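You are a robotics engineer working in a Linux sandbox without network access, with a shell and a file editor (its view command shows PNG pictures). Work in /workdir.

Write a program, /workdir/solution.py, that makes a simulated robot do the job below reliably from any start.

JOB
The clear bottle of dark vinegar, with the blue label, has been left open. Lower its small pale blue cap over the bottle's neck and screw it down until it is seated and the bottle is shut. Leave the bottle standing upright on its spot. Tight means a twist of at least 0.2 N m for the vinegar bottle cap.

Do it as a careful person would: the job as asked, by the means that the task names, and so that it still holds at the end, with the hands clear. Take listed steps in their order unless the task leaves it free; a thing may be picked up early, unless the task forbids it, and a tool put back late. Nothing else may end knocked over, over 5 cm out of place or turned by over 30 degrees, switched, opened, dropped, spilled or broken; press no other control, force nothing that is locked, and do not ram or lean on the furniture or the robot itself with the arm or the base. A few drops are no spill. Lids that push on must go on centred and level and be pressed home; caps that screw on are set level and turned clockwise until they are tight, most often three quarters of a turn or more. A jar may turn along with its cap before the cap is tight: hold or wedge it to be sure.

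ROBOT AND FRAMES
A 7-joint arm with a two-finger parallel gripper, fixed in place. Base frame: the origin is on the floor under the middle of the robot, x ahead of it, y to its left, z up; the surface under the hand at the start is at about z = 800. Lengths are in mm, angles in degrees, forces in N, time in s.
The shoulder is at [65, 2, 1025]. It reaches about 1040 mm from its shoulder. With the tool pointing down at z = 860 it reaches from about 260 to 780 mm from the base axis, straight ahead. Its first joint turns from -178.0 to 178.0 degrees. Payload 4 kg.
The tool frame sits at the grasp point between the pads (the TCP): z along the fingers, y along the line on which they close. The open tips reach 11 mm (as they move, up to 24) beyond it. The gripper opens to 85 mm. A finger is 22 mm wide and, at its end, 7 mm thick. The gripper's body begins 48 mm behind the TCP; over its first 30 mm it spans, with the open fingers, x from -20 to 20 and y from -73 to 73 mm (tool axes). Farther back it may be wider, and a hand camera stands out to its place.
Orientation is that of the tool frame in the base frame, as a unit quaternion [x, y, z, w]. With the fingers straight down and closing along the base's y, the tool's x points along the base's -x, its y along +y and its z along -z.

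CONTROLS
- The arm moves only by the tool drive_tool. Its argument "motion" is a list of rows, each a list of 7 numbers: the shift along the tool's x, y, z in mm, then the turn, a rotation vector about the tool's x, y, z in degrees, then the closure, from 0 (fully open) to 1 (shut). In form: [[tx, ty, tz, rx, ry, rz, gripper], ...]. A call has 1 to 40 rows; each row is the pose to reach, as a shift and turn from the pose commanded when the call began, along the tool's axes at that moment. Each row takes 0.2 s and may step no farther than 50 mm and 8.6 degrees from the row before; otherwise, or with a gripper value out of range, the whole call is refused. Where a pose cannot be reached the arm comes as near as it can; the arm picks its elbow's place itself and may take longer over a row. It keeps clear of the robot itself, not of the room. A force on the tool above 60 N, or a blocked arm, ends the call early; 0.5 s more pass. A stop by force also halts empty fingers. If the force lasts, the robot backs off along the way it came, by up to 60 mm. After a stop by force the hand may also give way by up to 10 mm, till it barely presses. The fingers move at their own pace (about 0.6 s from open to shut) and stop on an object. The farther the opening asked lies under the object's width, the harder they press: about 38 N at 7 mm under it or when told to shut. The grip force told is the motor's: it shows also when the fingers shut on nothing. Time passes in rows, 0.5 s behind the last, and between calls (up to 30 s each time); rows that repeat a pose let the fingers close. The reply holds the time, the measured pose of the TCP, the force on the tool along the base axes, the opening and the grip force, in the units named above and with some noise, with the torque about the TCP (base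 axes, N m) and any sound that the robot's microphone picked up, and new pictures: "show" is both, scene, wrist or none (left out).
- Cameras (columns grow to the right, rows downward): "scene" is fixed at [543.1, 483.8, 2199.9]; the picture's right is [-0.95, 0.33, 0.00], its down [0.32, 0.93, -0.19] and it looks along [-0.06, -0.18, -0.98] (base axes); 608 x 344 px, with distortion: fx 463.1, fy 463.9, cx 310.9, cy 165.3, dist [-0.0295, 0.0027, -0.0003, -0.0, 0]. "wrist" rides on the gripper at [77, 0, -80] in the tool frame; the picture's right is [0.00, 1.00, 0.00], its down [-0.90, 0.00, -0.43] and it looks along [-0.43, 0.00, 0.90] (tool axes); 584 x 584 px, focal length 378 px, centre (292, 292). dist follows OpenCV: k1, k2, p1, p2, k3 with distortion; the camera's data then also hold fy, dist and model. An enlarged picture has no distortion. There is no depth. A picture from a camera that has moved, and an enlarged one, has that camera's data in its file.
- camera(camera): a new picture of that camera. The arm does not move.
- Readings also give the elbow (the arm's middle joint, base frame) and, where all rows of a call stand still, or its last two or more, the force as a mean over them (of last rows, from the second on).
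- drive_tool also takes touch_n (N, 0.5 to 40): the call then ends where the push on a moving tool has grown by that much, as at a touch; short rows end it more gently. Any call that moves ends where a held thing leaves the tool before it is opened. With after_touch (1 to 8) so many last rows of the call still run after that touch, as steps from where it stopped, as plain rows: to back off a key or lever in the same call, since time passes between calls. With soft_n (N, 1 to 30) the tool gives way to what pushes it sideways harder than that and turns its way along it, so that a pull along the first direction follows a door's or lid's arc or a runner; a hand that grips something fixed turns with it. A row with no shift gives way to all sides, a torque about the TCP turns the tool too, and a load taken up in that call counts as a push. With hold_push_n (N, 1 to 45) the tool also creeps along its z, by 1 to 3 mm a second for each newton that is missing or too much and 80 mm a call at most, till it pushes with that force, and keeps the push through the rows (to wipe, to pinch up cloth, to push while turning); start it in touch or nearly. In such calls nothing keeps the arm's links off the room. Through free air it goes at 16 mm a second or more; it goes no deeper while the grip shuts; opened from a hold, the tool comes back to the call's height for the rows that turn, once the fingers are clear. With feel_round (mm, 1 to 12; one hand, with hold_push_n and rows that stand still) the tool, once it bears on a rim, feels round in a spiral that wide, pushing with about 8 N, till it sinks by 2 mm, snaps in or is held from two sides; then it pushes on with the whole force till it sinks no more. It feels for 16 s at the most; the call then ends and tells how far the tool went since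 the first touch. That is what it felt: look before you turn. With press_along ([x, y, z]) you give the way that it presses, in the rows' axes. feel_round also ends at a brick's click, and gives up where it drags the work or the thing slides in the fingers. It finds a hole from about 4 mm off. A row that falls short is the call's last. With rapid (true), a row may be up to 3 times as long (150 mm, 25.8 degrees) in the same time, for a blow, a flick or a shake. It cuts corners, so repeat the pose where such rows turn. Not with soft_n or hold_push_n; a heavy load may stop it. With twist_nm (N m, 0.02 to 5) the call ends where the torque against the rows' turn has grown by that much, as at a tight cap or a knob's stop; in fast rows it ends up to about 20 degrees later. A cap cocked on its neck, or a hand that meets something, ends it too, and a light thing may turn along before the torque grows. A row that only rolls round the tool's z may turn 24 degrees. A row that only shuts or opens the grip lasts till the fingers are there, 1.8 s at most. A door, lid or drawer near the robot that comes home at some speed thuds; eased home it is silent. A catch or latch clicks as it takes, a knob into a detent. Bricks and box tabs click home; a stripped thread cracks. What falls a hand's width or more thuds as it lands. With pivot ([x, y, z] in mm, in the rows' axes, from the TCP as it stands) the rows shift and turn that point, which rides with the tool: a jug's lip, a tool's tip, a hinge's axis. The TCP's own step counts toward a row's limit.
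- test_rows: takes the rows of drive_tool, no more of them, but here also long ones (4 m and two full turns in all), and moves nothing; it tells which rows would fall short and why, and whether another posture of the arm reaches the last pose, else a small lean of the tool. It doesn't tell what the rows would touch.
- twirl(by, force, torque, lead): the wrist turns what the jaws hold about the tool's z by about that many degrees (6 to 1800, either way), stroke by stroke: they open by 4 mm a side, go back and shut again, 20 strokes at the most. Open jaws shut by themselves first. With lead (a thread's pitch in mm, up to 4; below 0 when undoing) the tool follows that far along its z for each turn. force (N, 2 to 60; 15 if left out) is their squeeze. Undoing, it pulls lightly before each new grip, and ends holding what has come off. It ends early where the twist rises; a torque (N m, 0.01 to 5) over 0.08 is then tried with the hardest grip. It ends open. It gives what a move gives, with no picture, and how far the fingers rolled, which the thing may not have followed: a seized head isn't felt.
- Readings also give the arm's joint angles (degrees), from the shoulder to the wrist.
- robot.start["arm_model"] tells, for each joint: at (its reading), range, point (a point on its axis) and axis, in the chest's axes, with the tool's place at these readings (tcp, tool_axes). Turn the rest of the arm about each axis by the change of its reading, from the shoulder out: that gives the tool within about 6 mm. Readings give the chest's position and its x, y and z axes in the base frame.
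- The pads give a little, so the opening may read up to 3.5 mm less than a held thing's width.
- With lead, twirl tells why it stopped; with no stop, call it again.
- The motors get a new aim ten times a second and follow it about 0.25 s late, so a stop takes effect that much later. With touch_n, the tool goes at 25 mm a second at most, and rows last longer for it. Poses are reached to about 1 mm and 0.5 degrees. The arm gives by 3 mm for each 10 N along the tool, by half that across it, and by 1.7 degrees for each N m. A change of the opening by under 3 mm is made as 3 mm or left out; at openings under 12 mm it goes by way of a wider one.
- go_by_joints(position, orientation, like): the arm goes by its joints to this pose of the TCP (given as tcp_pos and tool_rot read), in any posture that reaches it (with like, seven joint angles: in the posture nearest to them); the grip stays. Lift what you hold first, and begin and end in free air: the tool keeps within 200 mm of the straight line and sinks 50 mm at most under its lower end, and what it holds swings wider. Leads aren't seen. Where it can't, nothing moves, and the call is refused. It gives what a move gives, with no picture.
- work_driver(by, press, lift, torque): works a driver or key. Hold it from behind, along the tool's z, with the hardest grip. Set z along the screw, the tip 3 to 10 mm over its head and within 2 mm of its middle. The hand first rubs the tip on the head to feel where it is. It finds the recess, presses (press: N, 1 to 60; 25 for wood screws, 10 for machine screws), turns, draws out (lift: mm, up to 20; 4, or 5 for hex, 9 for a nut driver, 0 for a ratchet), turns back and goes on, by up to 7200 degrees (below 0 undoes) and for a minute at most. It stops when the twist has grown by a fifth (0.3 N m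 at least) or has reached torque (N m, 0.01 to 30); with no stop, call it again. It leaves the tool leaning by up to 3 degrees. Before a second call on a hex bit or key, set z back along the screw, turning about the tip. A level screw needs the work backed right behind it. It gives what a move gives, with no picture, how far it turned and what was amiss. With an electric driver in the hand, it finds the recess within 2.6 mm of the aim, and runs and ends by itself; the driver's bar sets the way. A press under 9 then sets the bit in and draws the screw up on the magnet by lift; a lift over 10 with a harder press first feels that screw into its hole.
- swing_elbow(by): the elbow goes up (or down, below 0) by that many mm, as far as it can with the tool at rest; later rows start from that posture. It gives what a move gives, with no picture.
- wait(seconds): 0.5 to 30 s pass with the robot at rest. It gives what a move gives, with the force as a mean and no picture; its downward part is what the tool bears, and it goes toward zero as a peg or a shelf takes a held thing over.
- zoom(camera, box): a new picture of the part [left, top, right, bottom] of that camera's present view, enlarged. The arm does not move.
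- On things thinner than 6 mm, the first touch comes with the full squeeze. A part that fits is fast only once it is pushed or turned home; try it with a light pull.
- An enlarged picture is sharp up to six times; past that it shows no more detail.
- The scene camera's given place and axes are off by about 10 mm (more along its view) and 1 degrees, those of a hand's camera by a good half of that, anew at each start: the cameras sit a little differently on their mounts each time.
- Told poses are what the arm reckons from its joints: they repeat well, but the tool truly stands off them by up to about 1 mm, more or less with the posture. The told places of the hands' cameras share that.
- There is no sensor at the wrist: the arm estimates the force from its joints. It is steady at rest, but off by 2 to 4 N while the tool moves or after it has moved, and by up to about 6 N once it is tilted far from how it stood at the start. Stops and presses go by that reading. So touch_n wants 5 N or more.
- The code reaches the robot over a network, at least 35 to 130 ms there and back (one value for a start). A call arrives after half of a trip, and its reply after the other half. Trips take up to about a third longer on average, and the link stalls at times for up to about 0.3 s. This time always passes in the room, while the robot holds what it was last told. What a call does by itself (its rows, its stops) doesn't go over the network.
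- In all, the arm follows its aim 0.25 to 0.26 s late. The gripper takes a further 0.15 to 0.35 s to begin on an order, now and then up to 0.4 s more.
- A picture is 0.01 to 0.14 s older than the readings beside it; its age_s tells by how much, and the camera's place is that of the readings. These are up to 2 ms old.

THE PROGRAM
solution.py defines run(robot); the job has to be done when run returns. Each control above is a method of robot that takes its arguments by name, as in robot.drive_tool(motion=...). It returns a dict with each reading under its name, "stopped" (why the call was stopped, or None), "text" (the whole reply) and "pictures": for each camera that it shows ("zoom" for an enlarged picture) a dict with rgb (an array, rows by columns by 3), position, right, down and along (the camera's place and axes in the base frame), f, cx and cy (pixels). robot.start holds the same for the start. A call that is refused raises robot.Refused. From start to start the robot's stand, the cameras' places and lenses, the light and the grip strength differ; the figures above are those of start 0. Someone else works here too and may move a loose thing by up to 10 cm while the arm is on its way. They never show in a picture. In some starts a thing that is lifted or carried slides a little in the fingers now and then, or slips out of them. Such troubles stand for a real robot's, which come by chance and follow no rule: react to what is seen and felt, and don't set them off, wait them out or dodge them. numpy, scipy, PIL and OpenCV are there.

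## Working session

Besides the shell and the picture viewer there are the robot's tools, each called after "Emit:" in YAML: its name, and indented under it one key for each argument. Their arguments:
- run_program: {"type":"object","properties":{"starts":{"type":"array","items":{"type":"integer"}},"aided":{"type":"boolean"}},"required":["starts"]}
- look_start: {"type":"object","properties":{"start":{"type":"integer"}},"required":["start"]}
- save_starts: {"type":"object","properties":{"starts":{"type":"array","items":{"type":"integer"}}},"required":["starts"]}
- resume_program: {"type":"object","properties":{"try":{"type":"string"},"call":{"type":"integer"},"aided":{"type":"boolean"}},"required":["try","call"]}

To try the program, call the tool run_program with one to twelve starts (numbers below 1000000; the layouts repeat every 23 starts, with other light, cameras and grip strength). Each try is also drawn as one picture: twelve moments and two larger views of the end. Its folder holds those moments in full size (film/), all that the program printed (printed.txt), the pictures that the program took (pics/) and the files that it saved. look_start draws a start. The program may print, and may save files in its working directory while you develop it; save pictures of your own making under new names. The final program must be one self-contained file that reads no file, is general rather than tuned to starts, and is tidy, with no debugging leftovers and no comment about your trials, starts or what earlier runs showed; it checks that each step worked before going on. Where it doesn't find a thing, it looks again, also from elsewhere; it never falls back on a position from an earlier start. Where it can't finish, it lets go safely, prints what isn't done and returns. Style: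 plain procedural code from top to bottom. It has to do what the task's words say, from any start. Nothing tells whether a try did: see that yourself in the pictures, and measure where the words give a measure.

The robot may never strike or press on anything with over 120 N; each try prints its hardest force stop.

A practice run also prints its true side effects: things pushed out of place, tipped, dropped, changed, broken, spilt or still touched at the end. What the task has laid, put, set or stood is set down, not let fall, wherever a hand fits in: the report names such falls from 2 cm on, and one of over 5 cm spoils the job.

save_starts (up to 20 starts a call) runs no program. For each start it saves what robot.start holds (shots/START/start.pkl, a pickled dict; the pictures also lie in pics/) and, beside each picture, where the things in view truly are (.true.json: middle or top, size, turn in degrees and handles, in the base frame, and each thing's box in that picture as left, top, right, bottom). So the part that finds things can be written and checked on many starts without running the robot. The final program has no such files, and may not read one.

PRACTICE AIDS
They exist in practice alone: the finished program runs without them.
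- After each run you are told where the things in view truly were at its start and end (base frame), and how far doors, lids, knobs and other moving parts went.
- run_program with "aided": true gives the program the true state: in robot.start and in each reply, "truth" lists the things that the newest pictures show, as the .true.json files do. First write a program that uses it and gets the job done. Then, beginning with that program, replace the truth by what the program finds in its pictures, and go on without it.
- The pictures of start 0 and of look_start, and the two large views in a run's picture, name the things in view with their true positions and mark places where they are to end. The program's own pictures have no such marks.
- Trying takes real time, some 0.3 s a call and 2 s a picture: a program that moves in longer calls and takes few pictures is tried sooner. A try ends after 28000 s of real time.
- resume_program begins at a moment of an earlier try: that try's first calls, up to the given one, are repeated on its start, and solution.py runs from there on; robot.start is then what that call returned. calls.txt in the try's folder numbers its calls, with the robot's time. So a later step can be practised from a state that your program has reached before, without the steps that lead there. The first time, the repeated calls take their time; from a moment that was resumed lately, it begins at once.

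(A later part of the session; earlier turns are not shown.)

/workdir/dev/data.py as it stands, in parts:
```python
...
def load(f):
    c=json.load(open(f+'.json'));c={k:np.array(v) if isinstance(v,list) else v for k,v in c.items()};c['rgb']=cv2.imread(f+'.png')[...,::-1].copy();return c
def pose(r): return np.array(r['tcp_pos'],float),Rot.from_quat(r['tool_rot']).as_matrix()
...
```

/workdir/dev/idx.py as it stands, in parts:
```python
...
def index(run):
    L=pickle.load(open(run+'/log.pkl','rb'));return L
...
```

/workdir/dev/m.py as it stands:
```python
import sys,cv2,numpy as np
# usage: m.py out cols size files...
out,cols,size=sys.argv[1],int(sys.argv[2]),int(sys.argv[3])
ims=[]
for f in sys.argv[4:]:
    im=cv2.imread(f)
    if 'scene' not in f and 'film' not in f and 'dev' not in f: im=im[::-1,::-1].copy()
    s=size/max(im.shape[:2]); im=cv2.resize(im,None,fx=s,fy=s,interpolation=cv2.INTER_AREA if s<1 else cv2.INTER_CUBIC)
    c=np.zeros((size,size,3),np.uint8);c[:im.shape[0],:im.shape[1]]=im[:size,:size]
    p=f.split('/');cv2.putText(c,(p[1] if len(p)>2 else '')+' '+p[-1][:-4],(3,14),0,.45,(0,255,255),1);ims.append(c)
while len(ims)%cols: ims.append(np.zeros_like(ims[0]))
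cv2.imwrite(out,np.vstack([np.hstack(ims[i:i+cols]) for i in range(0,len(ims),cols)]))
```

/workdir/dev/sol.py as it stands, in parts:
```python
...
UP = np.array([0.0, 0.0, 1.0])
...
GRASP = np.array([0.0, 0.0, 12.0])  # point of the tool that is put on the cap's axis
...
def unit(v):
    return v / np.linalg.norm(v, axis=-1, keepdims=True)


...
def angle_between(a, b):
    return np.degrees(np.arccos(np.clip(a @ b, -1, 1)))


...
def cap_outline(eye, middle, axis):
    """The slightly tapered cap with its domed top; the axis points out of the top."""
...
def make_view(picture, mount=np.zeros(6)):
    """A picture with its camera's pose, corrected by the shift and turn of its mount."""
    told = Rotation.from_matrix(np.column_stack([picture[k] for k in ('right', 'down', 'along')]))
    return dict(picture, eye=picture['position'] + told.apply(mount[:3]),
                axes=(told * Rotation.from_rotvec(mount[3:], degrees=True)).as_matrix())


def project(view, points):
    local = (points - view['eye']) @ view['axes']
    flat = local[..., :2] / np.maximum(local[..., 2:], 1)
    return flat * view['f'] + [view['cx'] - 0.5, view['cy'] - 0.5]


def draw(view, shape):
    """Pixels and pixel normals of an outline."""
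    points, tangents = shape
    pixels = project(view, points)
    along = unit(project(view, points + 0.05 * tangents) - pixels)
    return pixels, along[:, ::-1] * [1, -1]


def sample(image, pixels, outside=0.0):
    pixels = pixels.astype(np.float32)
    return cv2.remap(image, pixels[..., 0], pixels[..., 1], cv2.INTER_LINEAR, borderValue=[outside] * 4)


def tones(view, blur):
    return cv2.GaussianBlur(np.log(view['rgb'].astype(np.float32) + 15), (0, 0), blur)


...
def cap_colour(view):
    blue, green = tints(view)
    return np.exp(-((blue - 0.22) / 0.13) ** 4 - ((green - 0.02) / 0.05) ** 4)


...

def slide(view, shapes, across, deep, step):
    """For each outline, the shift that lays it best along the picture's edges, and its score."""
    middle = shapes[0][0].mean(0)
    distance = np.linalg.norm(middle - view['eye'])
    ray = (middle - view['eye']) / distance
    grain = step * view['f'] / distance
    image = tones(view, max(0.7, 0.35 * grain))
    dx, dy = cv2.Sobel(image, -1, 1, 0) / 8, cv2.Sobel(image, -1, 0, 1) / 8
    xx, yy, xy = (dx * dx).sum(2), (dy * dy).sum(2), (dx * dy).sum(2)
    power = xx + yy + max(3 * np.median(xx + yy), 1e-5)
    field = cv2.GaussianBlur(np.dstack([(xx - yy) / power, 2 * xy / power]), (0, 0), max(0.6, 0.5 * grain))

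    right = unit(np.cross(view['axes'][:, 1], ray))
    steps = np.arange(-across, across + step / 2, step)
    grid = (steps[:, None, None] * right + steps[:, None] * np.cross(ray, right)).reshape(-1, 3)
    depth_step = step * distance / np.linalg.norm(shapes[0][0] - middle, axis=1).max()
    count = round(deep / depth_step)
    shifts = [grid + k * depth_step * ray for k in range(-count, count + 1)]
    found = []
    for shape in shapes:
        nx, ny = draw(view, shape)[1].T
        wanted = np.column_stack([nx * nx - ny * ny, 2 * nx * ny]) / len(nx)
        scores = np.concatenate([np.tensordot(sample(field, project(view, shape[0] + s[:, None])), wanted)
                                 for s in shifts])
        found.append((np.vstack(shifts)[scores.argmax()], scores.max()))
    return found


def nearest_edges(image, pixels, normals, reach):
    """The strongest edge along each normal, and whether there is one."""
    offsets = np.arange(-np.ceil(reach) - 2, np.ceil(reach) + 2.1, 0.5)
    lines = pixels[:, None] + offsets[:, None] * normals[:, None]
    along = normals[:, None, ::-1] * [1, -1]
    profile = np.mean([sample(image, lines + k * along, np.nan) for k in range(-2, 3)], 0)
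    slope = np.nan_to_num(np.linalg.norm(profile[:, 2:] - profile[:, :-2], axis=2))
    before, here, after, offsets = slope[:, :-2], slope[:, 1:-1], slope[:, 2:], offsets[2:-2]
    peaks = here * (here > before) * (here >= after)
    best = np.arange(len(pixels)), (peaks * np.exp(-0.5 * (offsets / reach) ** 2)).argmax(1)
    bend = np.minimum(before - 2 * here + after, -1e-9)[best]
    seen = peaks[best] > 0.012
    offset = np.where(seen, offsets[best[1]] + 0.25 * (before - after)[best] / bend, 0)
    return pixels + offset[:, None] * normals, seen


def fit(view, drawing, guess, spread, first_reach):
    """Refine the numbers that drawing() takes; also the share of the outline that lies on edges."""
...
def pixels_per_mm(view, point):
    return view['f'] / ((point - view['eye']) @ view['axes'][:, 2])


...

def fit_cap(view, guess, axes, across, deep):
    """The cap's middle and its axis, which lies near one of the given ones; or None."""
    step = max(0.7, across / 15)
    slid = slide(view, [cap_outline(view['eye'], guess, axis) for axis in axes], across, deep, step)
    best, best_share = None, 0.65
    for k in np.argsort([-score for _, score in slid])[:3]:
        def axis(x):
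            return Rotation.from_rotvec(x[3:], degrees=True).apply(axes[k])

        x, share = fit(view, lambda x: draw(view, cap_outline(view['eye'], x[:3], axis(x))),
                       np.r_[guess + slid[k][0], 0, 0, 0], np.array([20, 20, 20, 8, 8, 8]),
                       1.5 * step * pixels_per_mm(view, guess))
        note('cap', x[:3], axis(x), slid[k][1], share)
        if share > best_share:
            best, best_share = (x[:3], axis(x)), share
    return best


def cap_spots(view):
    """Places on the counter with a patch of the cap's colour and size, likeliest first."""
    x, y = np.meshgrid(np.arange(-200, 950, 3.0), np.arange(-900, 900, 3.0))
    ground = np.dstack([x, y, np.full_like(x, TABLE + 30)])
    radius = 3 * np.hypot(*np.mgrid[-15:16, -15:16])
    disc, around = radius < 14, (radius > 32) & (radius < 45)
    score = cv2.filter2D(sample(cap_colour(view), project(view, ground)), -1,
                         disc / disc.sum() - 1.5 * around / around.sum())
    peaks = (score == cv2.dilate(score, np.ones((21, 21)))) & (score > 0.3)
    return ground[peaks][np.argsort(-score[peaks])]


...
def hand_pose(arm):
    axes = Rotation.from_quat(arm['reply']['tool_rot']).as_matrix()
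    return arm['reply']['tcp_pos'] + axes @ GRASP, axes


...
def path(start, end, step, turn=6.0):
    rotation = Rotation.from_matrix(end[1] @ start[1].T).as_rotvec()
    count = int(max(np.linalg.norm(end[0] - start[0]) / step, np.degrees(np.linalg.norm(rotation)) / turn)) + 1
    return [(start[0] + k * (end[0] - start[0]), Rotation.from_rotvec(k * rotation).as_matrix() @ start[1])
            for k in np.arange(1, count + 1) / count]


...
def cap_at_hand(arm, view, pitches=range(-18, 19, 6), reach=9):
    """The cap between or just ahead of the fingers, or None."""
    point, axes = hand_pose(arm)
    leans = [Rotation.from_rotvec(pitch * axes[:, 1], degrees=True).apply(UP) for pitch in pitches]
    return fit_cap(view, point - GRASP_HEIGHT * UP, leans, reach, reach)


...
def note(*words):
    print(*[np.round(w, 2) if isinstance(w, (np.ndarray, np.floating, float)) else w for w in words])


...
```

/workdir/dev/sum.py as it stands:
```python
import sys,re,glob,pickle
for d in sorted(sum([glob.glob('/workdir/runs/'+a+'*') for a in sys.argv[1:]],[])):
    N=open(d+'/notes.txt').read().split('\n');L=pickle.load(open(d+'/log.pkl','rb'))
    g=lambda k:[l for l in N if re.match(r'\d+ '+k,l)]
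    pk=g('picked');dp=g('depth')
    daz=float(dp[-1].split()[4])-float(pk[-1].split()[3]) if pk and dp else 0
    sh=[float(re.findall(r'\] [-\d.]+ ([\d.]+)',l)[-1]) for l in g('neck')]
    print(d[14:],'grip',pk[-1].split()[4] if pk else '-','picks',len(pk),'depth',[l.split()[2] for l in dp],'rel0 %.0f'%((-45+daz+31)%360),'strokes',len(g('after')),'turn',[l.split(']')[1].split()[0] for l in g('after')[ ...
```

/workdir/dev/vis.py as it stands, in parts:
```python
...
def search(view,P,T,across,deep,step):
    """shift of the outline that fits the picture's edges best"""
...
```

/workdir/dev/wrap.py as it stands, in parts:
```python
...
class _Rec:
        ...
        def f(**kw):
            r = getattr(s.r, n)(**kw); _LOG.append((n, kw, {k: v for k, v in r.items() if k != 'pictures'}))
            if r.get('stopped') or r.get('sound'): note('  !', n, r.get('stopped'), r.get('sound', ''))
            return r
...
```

```bash
cd /workdir; python3 dev/sum.py 023
```

```text
023_start40 grip 27.5 picks 1 depth ['-0.28', '18.4'] rel0 332 strokes 9 turn ['22', '-1', '-1', '4', '6'] gap ['23.6', '23.2', '22.0', '20.4'] stops [] final [' [ 2.39 -1.71 -0.24] 0.28 ']
023_start41 grip 22.2 picks 1 depth ['-3.71', '18.94'] rel0 329 strokes 9 turn ['19', '-1', '0', '1', '2'] gap ['24.8', '25.1', '24.3', '25.1'] stops [] final [' [ 4.03 -0.69  0.36] 0.23 ']
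023_start42 grip 25.1 picks 1 depth ['19.12'] rel0 333 strokes 9 turn ['22', '-1', '0', '2', '4'] gap ['22.0', '21.5', '18.8', '27.3'] stops [] final [' [ 1.35 -1.42 -0.38] 0.48 ']
023_start43 grip 25.4 picks 1 depth ['18.52'] rel0 329 strokes 9 turn ['26', '0', '0', '1', '1'] gap ['23.8', '21.4', '21.1', '19.9'] stops [] final [' [ 2.53  1.92 -0.34] 0.18 ']
023_start44 grip 22.5 picks 1 depth ['18.31'] rel0 332 strokes 9 turn ['17', '-1', '1', '1', '3'] gap ['26.5', '26.8', '20.8', '20.3'] stops [] final [' [ 1.68 -0.41  0.29] 0.13 ']
023_start45 grip - picks 0 depth [] rel0 346 strokes 0 turn [] gap [] stops [] final []
023_start46 grip 30.0 picks 1 depth ['17.94'] rel0 335 strokes 9 turn ['26', '0', '0', '1', '2'] gap ['22.9', '20.5', '20.8', '22.0'] stops [] final [' [ 2.26  0.39 -0.44] 0.53 ']
023_start47 grip 42.6 picks 1 depth ['17.81'] rel0 329 strokes 9 turn ['19', '0', '1', '1', '5'] gap ['21.7', '22.3', '22.3', '22.9'] stops [] final [' [ 2.71 -1.15 -0.17] 0.1 ']
023_start48 grip 31.9 picks 1 depth ['18.62'] rel0 332 strokes 9 turn ['21', '0', '1', '1', '4'] gap ['22.8', '20.5', '20.5', '23.2'] stops [] final [' [ 5.77 -3.51 -0.12] 0.09 ']
023_start49 grip 29.6 picks 1 depth ['18.28'] rel0 335 strokes 9 turn ['21', '-1', '0', '2', '4'] gap ['22.8', '27.7', '22.4', '21.3'] stops [] final [' [ 0.67 -3.37  0.19] 0.23 ']
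023_start50 grip - picks 0 depth [] rel0 346 strokes 0 turn [] gap [] stops [] final []
023_start51 grip 21.1 picks 1 depth ['18.3'] rel0 332 strokes 9 turn ['21', '0', '0', '2', '10'] gap ['22.8', '26.8', '24.8', '24.0'] stops [] final [' [ 3.02 -3.01 -0.15] 0.1 ']
```

```bash
cd /workdir; for s in 45 50; do cut -c1-120 runs/023_start$s/notes.txt; done; for s in 40 41; do sed -n '/picked/,/placed/p' runs/023_start$s/notes.txt | cut -c1-120; done; python3 - <<'E'
import pickle
for s,a,b in ((45,0,15),(50,8,21),(40,25,36),(41,24,33)):
    L=pickle.load(open(f'runs/023_start{s}/log.pkl','rb'));print(s)
    for i,(n,kw,r) in enumerate(L):
        if a<=i<b and 'tcp_pos' in r:print(i+1,n[:5],r['tcp_pos'],r['contact_force'],r['joint angles'],(r['stopped'] or '')[:40])
E
python3 dev/m.py dev/v.png 4 480 $(ls runs/023_start45/pics/*.png | tail -4) $(ls runs/023_start50/pics/*.png | tail -4)
```

```text
3 mount [ 2.19 -0.4  15.96  0.16  0.36  0.45] 0.66 0.91 
4 neck [ 178.8   909.02 1021.27] 0.17 0.1 
5 neck [592.65 584.4  996.63] 0.6 0.97 
8 cap [573.67 559.59 898.7 ] [-0.08 -0.04  1.  ] 0.31 0.71 
3 mount [-2.87  0.84 -8.81  0.41 -0.18  0.43] 0.76 0.98 
10 neck [ 139.48  914.79 1025.77] 0.18 0.1 
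11 neck [557.61 621.52 994.98] 0.64 0.97 
14 cap [521.09 579.15 924.12] [-0.02 -0.01  1.  ] 0.28 0.65 
18 picked az 96.22 27.5 
23 neck [592.94 584.23 997.83] 0.65 0.98 
23 cap [ 547.51  474.31 1110.36] [-0.02 -0.04  1.  ] 0.59 0.88 
23 cap [ 546.3   467.85 1112.11] [0.06 0.08 1.  ] 0.48 0.58 
23 cap [ 547.5   474.3  1110.37] [-0.02 -0.04  1.  ] 0.45 0.87 
26 neck [593.42 584.16 998.67] 0.61 0.93 
26 cap [ 592.37  583.54 1029.99] [-0.   -0.01  1.  ] 0.58 0.78 
26 cap [ 592.83  585.93 1027.8 ] [0.02 0.07 1.  ] 0.47 0.72 
26 cap [ 592.9   585.95 1028.77] [0.06 0.41 0.91] 0.44 0.6 
32   ! drive_tool stopped in row 8: the force on the tool changed by as much as was asked; the commanded pose now lies o
32 depth -0.28 az 82.63 
34 cap [ 593.79  584.29 1031.11] [-0.    0.01  1.  ] 0.51 0.9 
34 cap [ 593.79  584.29 1031.11] [-0.    0.01  1.  ] 0.4 0.89 
34 cap [ 594.14  587.61 1029.79] [0.04 0.43 0.9 ] 0.39 0.71 
37 neck [593.24 584.11 998.33] 0.55 0.98 
37 cap [ 593.36  583.96 1033.09] [ 0. -0.  1.] 0.63 0.78 
37 cap [ 593.7   585.79 1031.01] [0.03 0.09 1.  ] 0.46 0.51 
37 cap [ 593.96  586.73 1031.88] [0.06 0.42 0.91] 0.43 0.66 
42   ! drive_tool stopped in row 15: the force on the tool changed by as much as was asked; the commanded pose now lies 
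42 depth 18.4 az 82.6 
45 cap [593.26 585.31 992.61] [0.   0.01 1.  ] 0.42 0.8 
45 placed [ 0.01  1.19 -5.72] 
17 picked az 103.26 22.2 
22 neck [557.82 619.74 996.71] 0.75 0.98 
22 cap [ 520.84  507.86 1108.43] [0.02 0.05 1.  ] 0.62 0.84 
22 cap [ 520.55  506.69 1109.53] [ 0.   -0.01  1.  ] 0.61 0.84 
22 cap [ 516.64  499.83 1111.58] [0.06 0.11 0.99] 0.53 0.54 
25 neck [557.59 619.94 997.76] 0.57 0.97 
25 cap [ 557.6   618.11 1029.86] [-0.   -0.04  1.  ] 0.61 0.65 
25 cap [ 557.7   619.79 1029.4 ] [0.01 0.1  0.99] 0.47 0.58 
25 cap [ 557.8   620.58 1029.18] [0.02 0.28 0.96] 0.45 0.71 
31   ! drive_tool stopped in row 5: the force on the tool changed by as much as was asked; the commanded pose now lies o
31 depth -3.71 az 86.23 
33 cap [ 557.79  620.37 1028.96] [-0.01 -0.2   0.98] 0.6 0.86 
33 cap [ 557.8   621.39 1027.82] [ 0.01 -0.12  0.99] 0.49 0.61 
33 cap [ 557.72  619.4  1029.7 ] [-0.02 -0.26  0.96] 0.46 0.84 
36 neck [557.38 620.17 997.24] 0.56 0.98 
36 cap [ 557.65  619.38 1032.3 ] [ 0.01 -0.02  1.  ] 0.59 0.73 
36 cap [ 557.8   620.63 1033.29] [0.01 0.1  0.99] 0.47 0.54 
36 cap [ 557.79  621.68 1031.95] [0.02 0.29 0.96] 0.45 0.66 
38   ! drive_tool stopped in row 15: the force on the tool changed by as much as was asked; the commanded pose now lies 
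38 depth 18.94 az 86.25 
41 cap [557.96 621.23 993.22] [-0.   -0.01  1.  ] 0.45 0.84 
41 placed [ 0.58  1.07 -4.02] 
45
1 go_by [390.4, 269.6, 1139.7] [0.0, -0.8, 0.5] [17.3, -4.4, -5.0, 103.8, -28.2, 56.6, -126.4] 
2 drive [390.4, 268.6, 1139.9] [0.0, -1.0, 0.6] [17.2, -4.3, -5.0, 103.5, -28.0, 57.0, -127.2] 
6 drive [390.4, 268.6, 1139.9] [0.0, -1.0, 0.5] [17.3, -4.3, -5.0, 103.5, -28.0, 57.0, -127.2] 
9 drive [609.9, 428.3, 1085.3] [-0.2, 0.0, 1.2] [21.2, 65.2, -10.1, 2.3, -31.9, 107.6, -104.2] 
10 drive [609.9, 428.2, 1085.6] [-0.2, 0.0, 1.2] [21.2, 65.1, -10.1, 2.4, -31.9, 107.6, -104.2] 
11 drive [610.1, 428.8, 1083.8] [0.0, 0.9, 0.2] [21.1, 65.2, -10.3, 3.0, -32.1, 107.2, -103.5] 
12 drive [610.3, 428.6, 1084.2] [-0.2, 0.6, 0.7] [21.1, 65.0, -10.3, 3.1, -32.0, 107.1, -103.4] 
13 drive [611.1, 429.9, 1083.4] [-0.3, 0.0, 0.9] [21.2, 65.3, -10.3, 2.6, -32.0, 107.1, -103.6] 
14 drive [611.1, 429.8, 1083.4] [-0.3, 0.1, 0.9] [21.1, 65.3, -10.3, 2.6, -32.0, 107.1, -103.6] 
15 drive [610.0, 428.9, 1088.9] [-0.2, 0.8, 1.1] [21.1, 64.3, -10.1, 3.9, -32.0, 106.6, -103.2] 
50
12 drive [338.9, 331.7, 1139.8] [-0.9, -2.5, -0.9] [25.6, -0.4, -4.7, 99.8, -31.6, 62.7, -115.2] 
15 drive [572.1, 460.5, 1082.6] [0.0, -2.5, -1.3] [25.0, 65.2, -5.9, 2.9, -36.8, 109.0, -101.4] 
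16 drive [573.3, 461.5, 1082.0] [0.3, -3.0, -1.4] [25.1, 66.0, -6.0, 1.1, -37.0, 109.6, -102.0] 
17 drive [574.0, 461.6, 1081.0] [-0.2, -2.6, 0.4] [25.1, 66.1, -6.0, 1.1, -37.0, 109.5, -101.9] 
18 drive [574.6, 461.4, 1080.3] [0.1, -2.2, -0.7] [25.0, 66.0, -6.0, 1.6, -37.0, 109.2, -101.1] 
19 drive [574.7, 461.4, 1080.3] [0.1, -2.2, -0.7] [25.0, 66.0, -6.0, 1.6, -36.9, 109.2, -101.1] 
20 drive [574.7, 461.4, 1080.2] [0.1, -2.1, -0.7] [25.0, 66.0, -6.0, 1.6, -36.9, 109.2, -101.1] 
21 drive [573.6, 461.0, 1088.1] [-0.3, -0.1, -1.1] [24.9, 65.5, -6.1, 1.4, -37.0, 109.4, -101.3] 
40
27 drive [592.6, 578.6, 1030.8] [0.5, 0.0, 1.0] [39.9, 51.4, 6.4, 40.1, -33.3, 64.6, -126.6] 
28 drive [592.7, 577.6, 1030.6] [-0.3, -0.3, 2.1] [39.4, 51.5, 5.8, 40.1, -33.8, 64.8, -125.8] 
29 drive [592.7, 577.6, 1030.5] [-0.1, -0.3, 2.2] [39.4, 51.5, 5.8, 40.1, -33.8, 64.8, -125.8] 
30 drive [591.8, 578.5, 1030.6] [0.8, 0.3, 1.0] [39.6, 51.3, 6.0, 40.5, -33.7, 64.3, -126.2] 
31 drive [593.6, 578.3, 1030.3] [0.5, 1.2, 1.7] [39.3, 51.7, 5.8, 39.6, -33.8, 65.0, -125.9] 
32 drive [592.8, 578.3, 1027.7] [0.3, -0.2, 0.6] [39.3, 51.3, 5.6, 41.2, -34.0, 63.6, -125.1] stopped in row 8: the force on the tool 
33 drive [593.2, 577.5, 1047.1] [1.2, 0.7, 0.5] [39.7, 51.4, 6.6, 36.9, -33.0, 67.4, -128.2] 
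35 drive [592.8, 577.8, 1049.2] [-0.1, 0.2, -0.1] [39.4, 51.5, 6.2, 36.7, -33.3, 67.7, -127.8] 
41
26 drive [557.5, 606.0, 1028.3] [1.1, -0.7, -0.5] [30.2, 46.8, -12.6, 64.6, -50.4, 41.1, -98.4] 
27 drive [555.5, 607.1, 1028.4] [1.9, -0.9, 0.2] [30.7, 46.8, -12.1, 64.2, -49.8, 41.6, -99.5] 
28 drive [556.8, 606.1, 1028.1] [0.9, -1.4, 1.4] [30.2, 46.8, -12.6, 64.8, -50.4, 41.0, -98.3] 
29 drive [556.6, 607.1, 1028.1] [1.1, -0.9, 2.4] [30.7, 46.6, -12.1, 64.7, -50.1, 40.8, -99.4] 
30 drive [556.7, 606.0, 1028.1] [0.2, -1.1, 1.8] [30.4, 46.8, -12.3, 64.5, -50.1, 41.3, -98.8] 
31 drive [556.7, 605.5, 1028.1] [-0.2, -0.7, -1.0] [30.1, 46.7, -12.8, 65.0, -50.5, 40.8, -98.0] stopped in row 5: the force on the tool 
32 drive [556.9, 606.7, 1043.4] [1.1, 0.2, -3.3] [31.0, 46.0, -11.2, 62.9, -49.1, 43.1, -101.4] 
```

View /workdir/dev/v.png

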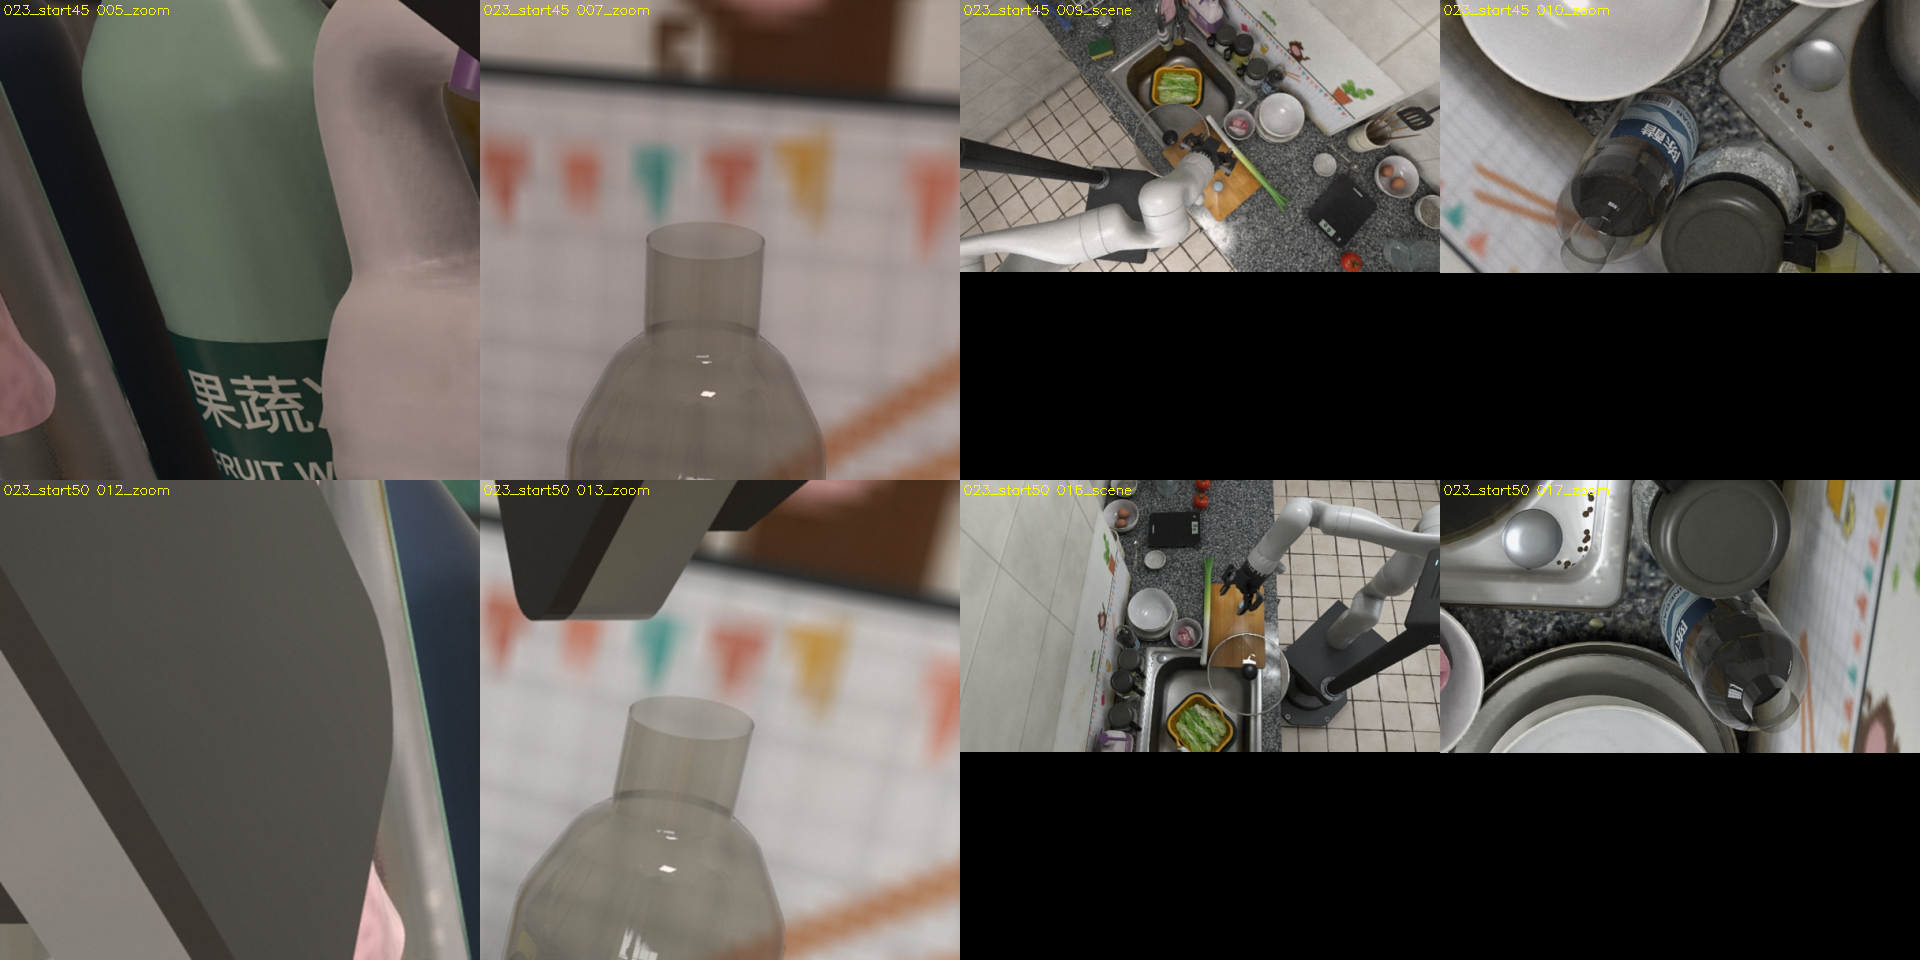

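```bash
cd /workdir/dev; cat > an6.py <<'E'
from data import *;from sol import *
np.set_printoptions(suppress=True,linewidth=200,precision=2)
X=[];Y=[];E=[]
for d in sorted(glob.glob('../runs/023*')+glob.glob('../runs/019*')):
    L=[l for l in pickle.load(open(d+'/log.pkl','rb')) if 'tcp_pos' in l[2]]
    for a,b in zip(L,L[1:]):
        n,kw,r=b
        if n!='drive_tool' or len(kw['motion'])!=3 or r['stopped'] or r['tcp_pos'][2]<980:continue
        row=np.array(kw['motion'][-1])
        if np.linalg.norm(row[:3])>2.5 or np.linalg.norm(row[3:6])>1.5:continue
        p0,R0=pose(a[2]);p1,R1=pose(r)
        X.append(row[:6]);Y.append(np.r_[R0.T@(p1+R1@GRASP-p0-R0@GRASP),Rotation.from_matrix(R0.T@R1).as_rotvec(degrees=True)])
X=np.array(X);Y=np.array(Y);print(len(X),X.std(0),X.mean(0),'resid',(Y-X).std(0))
B=np.linalg.lstsq(X,Y,rcond=None)[0];print(B.T);print((Y-X@B).std(0))
for x,y in list(zip(X,Y))[:14]:print(x,y)
E
OMP_NUM_THREADS=1 python3 an6.py; cat t9.py | head -60
```

```text
408 [0.52 0.46 0.59 0.2  0.19 0.18] [ 0.1  -0.02  0.06 -0.01 -0.    0.01] resid [0.43 0.39 0.44 0.2  0.2  0.19]
[[ 1.23 -0.05  0.06  0.04  0.07 -0.17]
 [-0.    1.41  0.04  0.09  0.14 -0.09]
 [-0.04  0.03  1.33  0.13  0.29 -0.09]
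 [-0.01  0.01 -0.03  1.4   0.04  0.01]
 [-0.02  0.01  0.   -0.11  1.44 -0.04]
 [-0.02 -0.01 -0.01  0.01  0.02  1.42]]
[0.4  0.33 0.39 0.18 0.17 0.17]
[ 0.08  0.25 -0.46 -0.27 -0.04  0.27] [ 0.27  0.21 -1.57 -0.46 -0.24  0.35]
[ 0.21 -0.54 -0.15  0.05  0.19  0.3 ] [ 0.47 -0.87 -0.14  0.17  0.46  0.51]
[-0.63  0.21  0.71  0.24  0.03  0.06] [-0.93  0.54  1.43  0.29  0.32 -0.19]
[ 0.3  -0.33 -0.71 -0.05 -0.29  0.25] [ 0.15 -0.88 -1.07  0.12 -0.43  0.65]
[ 0.16  0.55  0.36 -0.17  0.13 -0.4 ] [ 0.07  1.5   0.72 -0.31  0.   -0.41]
[ 0.1  -0.94 -0.36  0.14  0.13  0.01] [ 0.79 -1.   -0.59  0.18  0.27 -0.24]
[ 1.64 -0.39 -0.57 -0.19 -0.16 -0.28] [ 1.4  -1.3  -0.25 -0.39  0.08 -0.37]
[ 0.23  0.91 -0.32  0.2  -0.23  0.1 ] [ 0.62  0.87 -0.7   0.28 -0.33 -0.19]
[-0.41 -0.13  0.21  0.1  -0.13  0.05] [-0.82 -0.62  0.41 -0.02 -0.08  0.18]
[ 0.41  0.49 -0.2   0.12 -0.05 -0.13] [ 0.17  0.6  -0.54  0.08 -0.08 -0.03]
[ 0.59 -0.84  0.21 -0.05 -0.13  0.11] [ 0.65 -1.81 -0.39  0.13  0.08  0.13]
[-0.05  0.97  0.61 -0.19 -0.21 -0.02] [-0.43  0.87  0.55 -0.4  -0.41  0.06]
[-0.15  0.54  0.21  0.15 -0.23 -0.05] [-0.79  0.93  0.31  0.25 -0.51 -0.27]
[ 0.64 -0.39 -0.1  -0.11  0.28  0.21] [ 0.86 -0.24  0.41 -0.25  0.51  0.27]
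from data import *;import sol,time
from sol import *
np.set_printoptions(suppress=True,linewidth=200)
ba=pickle.load(open('dev/ba.pkl','rb'));sol.note=lambda *a:None
for s in S:
    D=run14(s);N=np.array(truth(D['far']['r'],'vinegar bottle')['centre'])+[0,0,99.];t=time.time()
    arm={'reply':D['far']['r'],'mounts':{}};ok=calibrate(arm,D['far']);m=arm['mounts']['wrist']
    o=[np.round(x-N).astype(int).tolist() for k in('far','mid','carry') for x in neck_spots(make_view(D[k],m))[:2]]
    print(s,ok,o,[np.round(fit_neck(make_view(D[k],m),N+3,9,10)-N,1).tolist() for k in('midz','near1z','ab1z')],'%.1fs'%(time.time()-t))
    o=[]
    for k in('grip','up','ab1','ab3','on'):
        arm['reply']=D[k]['r'];c=cap_at_hand(arm,make_view(D[k],m));tr=truth(D[k]['r'],'vinegar bottle cap')
        o.append(c and '%s t%.1f/%d'%(np.round(c[0]-tr['centre'],1),angle_between(c[1],UP),tr['tilt']))
    print('   ',*o,'%.1fs'%(time.time()-t))
```

```bash
cd /workdir/dev; cat > data2.py <<'E'
from data import *
import re
def pics(run):
    """call number -> picture dict with the newest pose reading"""
    d='/workdir/runs/'+run;L=pickle.load(open(d+'/log.pkl','rb'))
    fs=sorted(f[:-4] for f in glob.glob(d+'/pics/*.png'));fs=[f for f in fs if not os.path.basename(f).startswith('000')]
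    out={};i=0;last=None;tr={}
    for k,(n,kw,r) in enumerate(L):
        if 'tcp_pos' in r:last=r
        if n in('camera','zoom'):
            out[k+1]=dict(file=fs[i],r=last,truth=r.get('truth'),kind=n,cam=kw['camera']);i+=1
    assert i==len(fs),(i,len(fs))
    m=[l for l in open(d+'/notes.txt') if ' mount ' in l]
    mount=np.array(re.search(r'\[(.*?)\]',m[-1]).group(1).split(),float)
    return out,mount
E
cat > t10.py <<'E'
from data2 import *;import sol
from sol import *
np.set_printoptions(suppress=True,linewidth=200,precision=2)
ims=[]
for run,call in (('023_start41',25),('023_start40',26)):
    P,m=pics(run);v=make_view(load(P[call]['file']),m);got=[]
    sol.note=lambda *a:got.append(a)
    cap_at_hand({'reply':P[call]['r']},v)
    im=v['rgb'].copy();im=cv2.resize(np.clip(im*1.5,0,255).astype(np.uint8),None,fx=1.6,fy=1.6)
    for g,c in zip((got[0],got[2]),((255,0,0),(255,255,0))):
        print(g)
        for p in draw(v,cap_outline(v['eye'],g[1],g[2]))[0]:cv2.circle(im,tuple(((p+.5)*1.6).astype(int)),2,c,-1)
    ims.append(im)
cv2.imwrite('v.png',np.hstack(ims)[...,::-1])
E
OMP_NUM_THREADS=1 python3 t10.py
```

```text
('cap', array([ 557.59,  618.11, 1029.86]), array([-0.  , -0.04,  1.  ]), np.float64(0.608002201988768), np.float64(0.6521739130434783))
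('cap', array([ 557.79,  620.62, 1029.17]), array([0.02, 0.28, 0.96]), np.float64(0.4458790929408836), np.float64(0.717391304347826))
('cap', array([ 592.36,  583.54, 1030.  ]), array([-0.  , -0.01,  1.  ]), np.float64(0.5746011915979543), np.float64(0.782608695652174))
('cap', array([ 592.94,  587.95, 1028.6 ]), array([0.05, 0.4 , 0.91]), np.float64(0.4373317692161944), np.float64(0.6521739130434783))
```

View /workdir/dev/v.png

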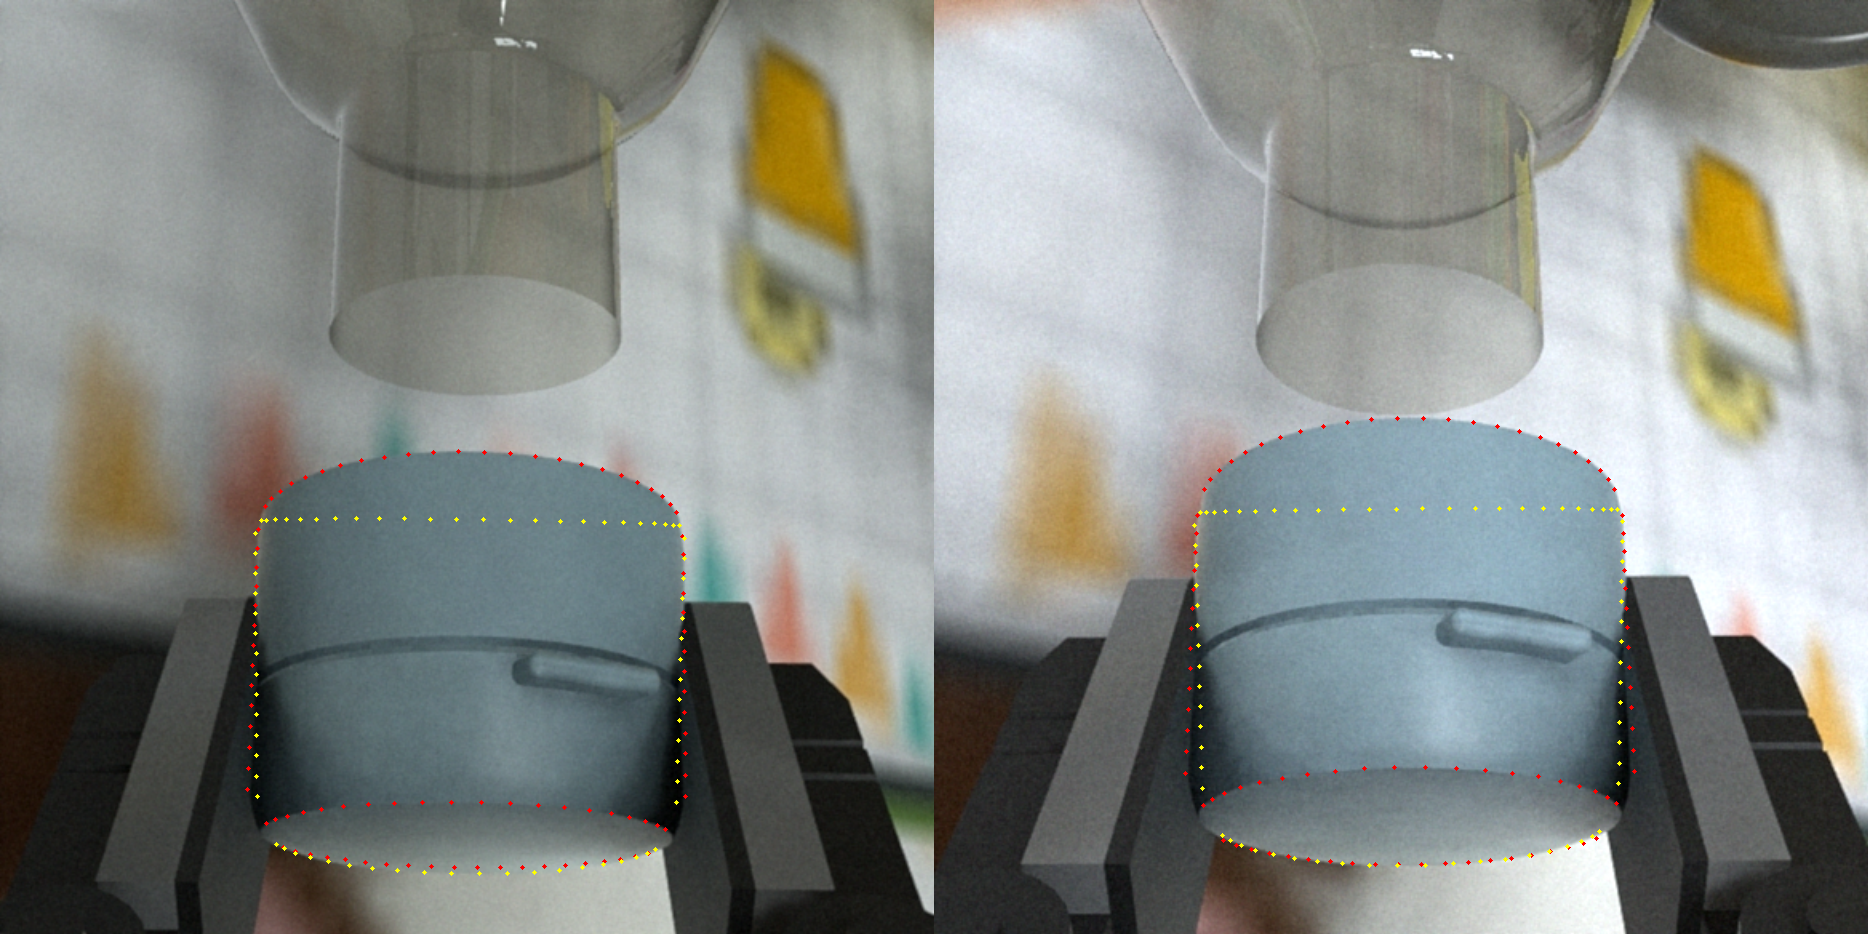

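```bash
cd /workdir/dev; python3 - <<'E'
s=open('sol.py').read()
a=s.index('def slide(');b=s.index('def nearest_edges(')
s=s[:a]+'''def edge_field(view, grain):
    """At each pixel, the doubled direction of the edge there, weighted by how clear it is."""
    image = tones(view, max(0.7, 0.35 * grain))
    dx, dy = cv2.Sobel(image, -1, 1, 0) / 8, cv2.Sobel(image, -1, 0, 1) / 8
    xx, yy, xy = (dx * dx).sum(2), (dy * dy).sum(2), (dx * dy).sum(2)
    power = xx + yy + max(3 * np.median(xx + yy), 1e-5)
    return cv2.GaussianBlur(np.dstack([(xx - yy) / power, 2 * xy / power]), (0, 0), max(0.6, 0.5 * grain))


def agreement(field, view, shape, shifts=np.zeros((1, 3))):
    """How well an outline, moved by each of the shifts, runs along the edges (1 at best)."""
    nx, ny = draw(view, shape)[1].T
    wanted = np.column_stack([nx * nx - ny * ny, 2 * nx * ny]) / len(nx)
    return np.tensordot(sample(field, project(view, shape[0] + shifts[:, None])), wanted)


def slide(view, shapes, across, deep, step):
    """For each outline, the shift that lays it best along the picture's edges, and its score."""
    middle = shapes[0][0].mean(0)
    distance = np.linalg.norm(middle - view['eye'])
    ray = (middle - view['eye']) / distance
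    field = edge_field(view, step * view['f'] / distance)
    right = unit(np.cross(view['axes'][:, 1], ray))
    steps = np.arange(-across, across + step / 2, step)
    grid = (steps[:, None, None] * right + steps[:, None] * np.cross(ray, right)).reshape(-1, 3)
    depth_step = step * distance / np.linalg.norm(shapes[0][0] - middle, axis=1).max()
    count = round(deep / depth_step)
    shifts = [grid + k * depth_step * ray for k in range(-count, count + 1)]
    found = []
    for shape in shapes:
        scores = np.concatenate([agreement(field, view, shape, layer) for layer in shifts])
        found.append((np.vstack(shifts)[scores.argmax()], scores.max()))
    return found


'''+s[b:]
a=s.index('def fit_cap(');b=s.index('def cap_spots(')
s=s[:a]+'''def fit_cap(view, guess, axes, across, deep):
    """The cap's middle and its axis, which lies near one of the given ones; or None."""
    step, scale = max(0.7, across / 15), pixels_per_mm(view, guess)
    slid = slide(view, [cap_outline(view['eye'], guess, axis) for axis in axes], across, deep, step)
    field, colour = edge_field(view, 0.5 * scale), cap_colour(view)
    best, best_score = None, 0.0
    for k in np.argsort([-score for _, score in slid])[:3]:
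        def axis(x):
            return Rotation.from_rotvec(x[3:], degrees=True).apply(axes[k])

        x, share = fit(view, lambda x: draw(view, cap_outline(view['eye'], x[:3], axis(x))),
                       np.r_[guess + slid[k][0], 0, 0, 0], np.array([20, 20, 20, 8, 8, 8]), 1.5 * step * scale)
        shape = cap_outline(view['eye'], x[:3], axis(x))
        score = agreement(field, view, shape)[0]
        blue = sample(colour, project(view, x[:3] + np.linspace(0, 0.85, 6)[:, None, None] * (shape[0] - x[:3]))).mean()
        note('cap', x[:3], axis(x), slid[k][1], share, score, blue)
        if score > best_score:
            best, best_score = (x[:3], axis(x)), score
    return best


'''+s[b:]
open('sol.py','w').write(s)
E
cat > t11.py <<'E'
from data2 import *;import sol
from sol import *
np.set_printoptions(suppress=True,linewidth=200,precision=2)
rows=[]
for run in sorted(os.listdir('../runs')):
    if run[:3] not in('019','023'):continue
    P,m=pics(run);N=open(f'../runs/{run}/notes.txt').read().split('\n');done=set();nin=0
    for l in N:
        w=l.split()
        if len(w)<2 or w[1]!='cap' or int(w[0]) in done:continue
        c=int(w[0]);done.add(c);p=P[c];x=np.array(re.search(r'\[(.*?)\]',l).group(1).split(),float)
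        v=make_view(load(p['file']),m*(p['cam']=='wrist'));got=[];sol.note=lambda *a:got.append(a)
        held=p['r']['gripper_force']>10;near=np.linalg.norm(x-hand_pose({'reply':p['r']})[0])<25
        kind='held' if held else 'insp' if near else p['cam']
        if kind=='insp':
            nin+=1
            if nin%4!=1:continue
        if held:cap_at_hand({'reply':p['r']},v)
        elif near:cap_at_hand({'reply':p['r']},v,[0])
        else:fit_cap(v,x,[UP],6,10)
        for g in got:rows.append((run[9:],c,kind+p['kind'][0],g[1],angle_between(g[2],UP),*g[3:]))
pickle.dump(rows,open('t11.pkl','wb'))
for kind in sorted(set(r[2] for r in rows)):
    R=[r for r in rows if r[2]==kind];best={}
    for r in R:
        if r[:2] not in best or r[7]>best[r[:2]][7]:best[r[:2]]=r
    B=sorted(best.values(),key=lambda r:r[7]);print(kind,len(B),'score',np.percentile([r[7] for r in B],[0,10,50,100]),'blue',np.percentile([r[8] for r in B],[0,10,50,100]),'tilt',np.percentile([r[4] for r in B],[0,50,90,100]))
    for r in B[:5 if 'scene' in kind else 2]:print('   low',r[:2],r[3],np.round(r[4:],2))
    W=sorted([r for r in R if abs(r[4]-best[r[:2]][4])>5],key=lambda r:best[r[:2]][7]-r[7])
    for r in W[:3]:print('   rival',r[:2],np.round(r[4:],2),np.round(best[r[:2]][4:],2))
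E
OMP_NUM_THREADS=1 python3 t11.py
```

```text
heldc 2 score [0.61 0.62 0.65 0.68] blue [0.95 0.96 0.97 0.98] tilt [ 0.44  6.   10.45 11.56]
   low ('40', 34) [ 593.79  584.29 1031.12] [0.44 0.51 0.89 0.61 0.95]
   low ('41', 33) [ 557.79  620.38 1028.96] [11.56  0.6   0.86  0.68  0.98]
   rival ('40', 34) [25.52  0.39  0.7   0.39  0.93] [0.44 0.51 0.89 0.61 0.95]
heldz 26 score [0.13 0.18 0.57 0.7 ] blue [0.   0.   0.92 0.96] tilt [ 0.11  2.5  26.86 33.62]
   low ('42', 30) [ 550.72  471.34 1108.06] [11.49  0.13  0.14  0.13  0.  ]
   low ('40', 23) [ 547.98  475.43 1109.5 ] [2.26 0.16 0.2  0.16 0.01]
   rival ('44', 23) [24.61  0.14  0.14  0.18  0.  ] [30.25  0.13  0.24  0.23  0.  ]
   rival ('41', 22) [22.55  0.12  0.14  0.13  0.  ] [33.62  0.11  0.21  0.18  0.  ]
   rival ('40', 23) [16.91  0.16  0.14  0.09  0.03] [2.26 0.16 0.2  0.16 0.01]
inspc 52 score [0.49 0.52 0.61 0.85] blue [0.9  0.94 0.97 0.99] tilt [0.35 0.98 1.31 1.64]
   low ('40', 126) [594.21 582.27 990.9 ] [0.53 0.42 0.9  0.49 0.97]
   low ('40', 67) [593.01 584.23 992.17] [0.64 0.46 0.88 0.5  0.97]
scenez 19 score [0.18 0.28 0.71 0.9 ] blue [0.03 0.19 0.82 0.93] tilt [ 0.1   0.81  6.77 10.78]
   low ('49', 9) [797.23 444.95 943.57] [10.18  0.22  0.26  0.18  0.03]
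   low ('49', 8) [587.44 513.48 918.62] [1.25 0.29 0.64 0.26 0.32]
   low ('50', 14) [523.55 578.45 920.03] [5.91 0.3  0.71 0.28 0.19]
   low ('46', 8) [625.53 532.07 866.44] [10.78  0.36  0.65  0.31  0.2 ]
   low ('13', 8) [554.47 540.25 827.71] [4.46 0.32 0.71 0.32 0.16]
wristz 42 score [0.53 0.61 0.8  0.9 ] blue [0.   0.   0.01 0.96] tilt [0.05 0.2  0.33 0.54]
   low ('14', 155) [555.21 616.8  991.06] [0.24 0.44 0.86 0.53 0.94]
   low ('47', 152) [560.1  617.91 989.77] [0.1  0.46 0.89 0.55 0.95]
```

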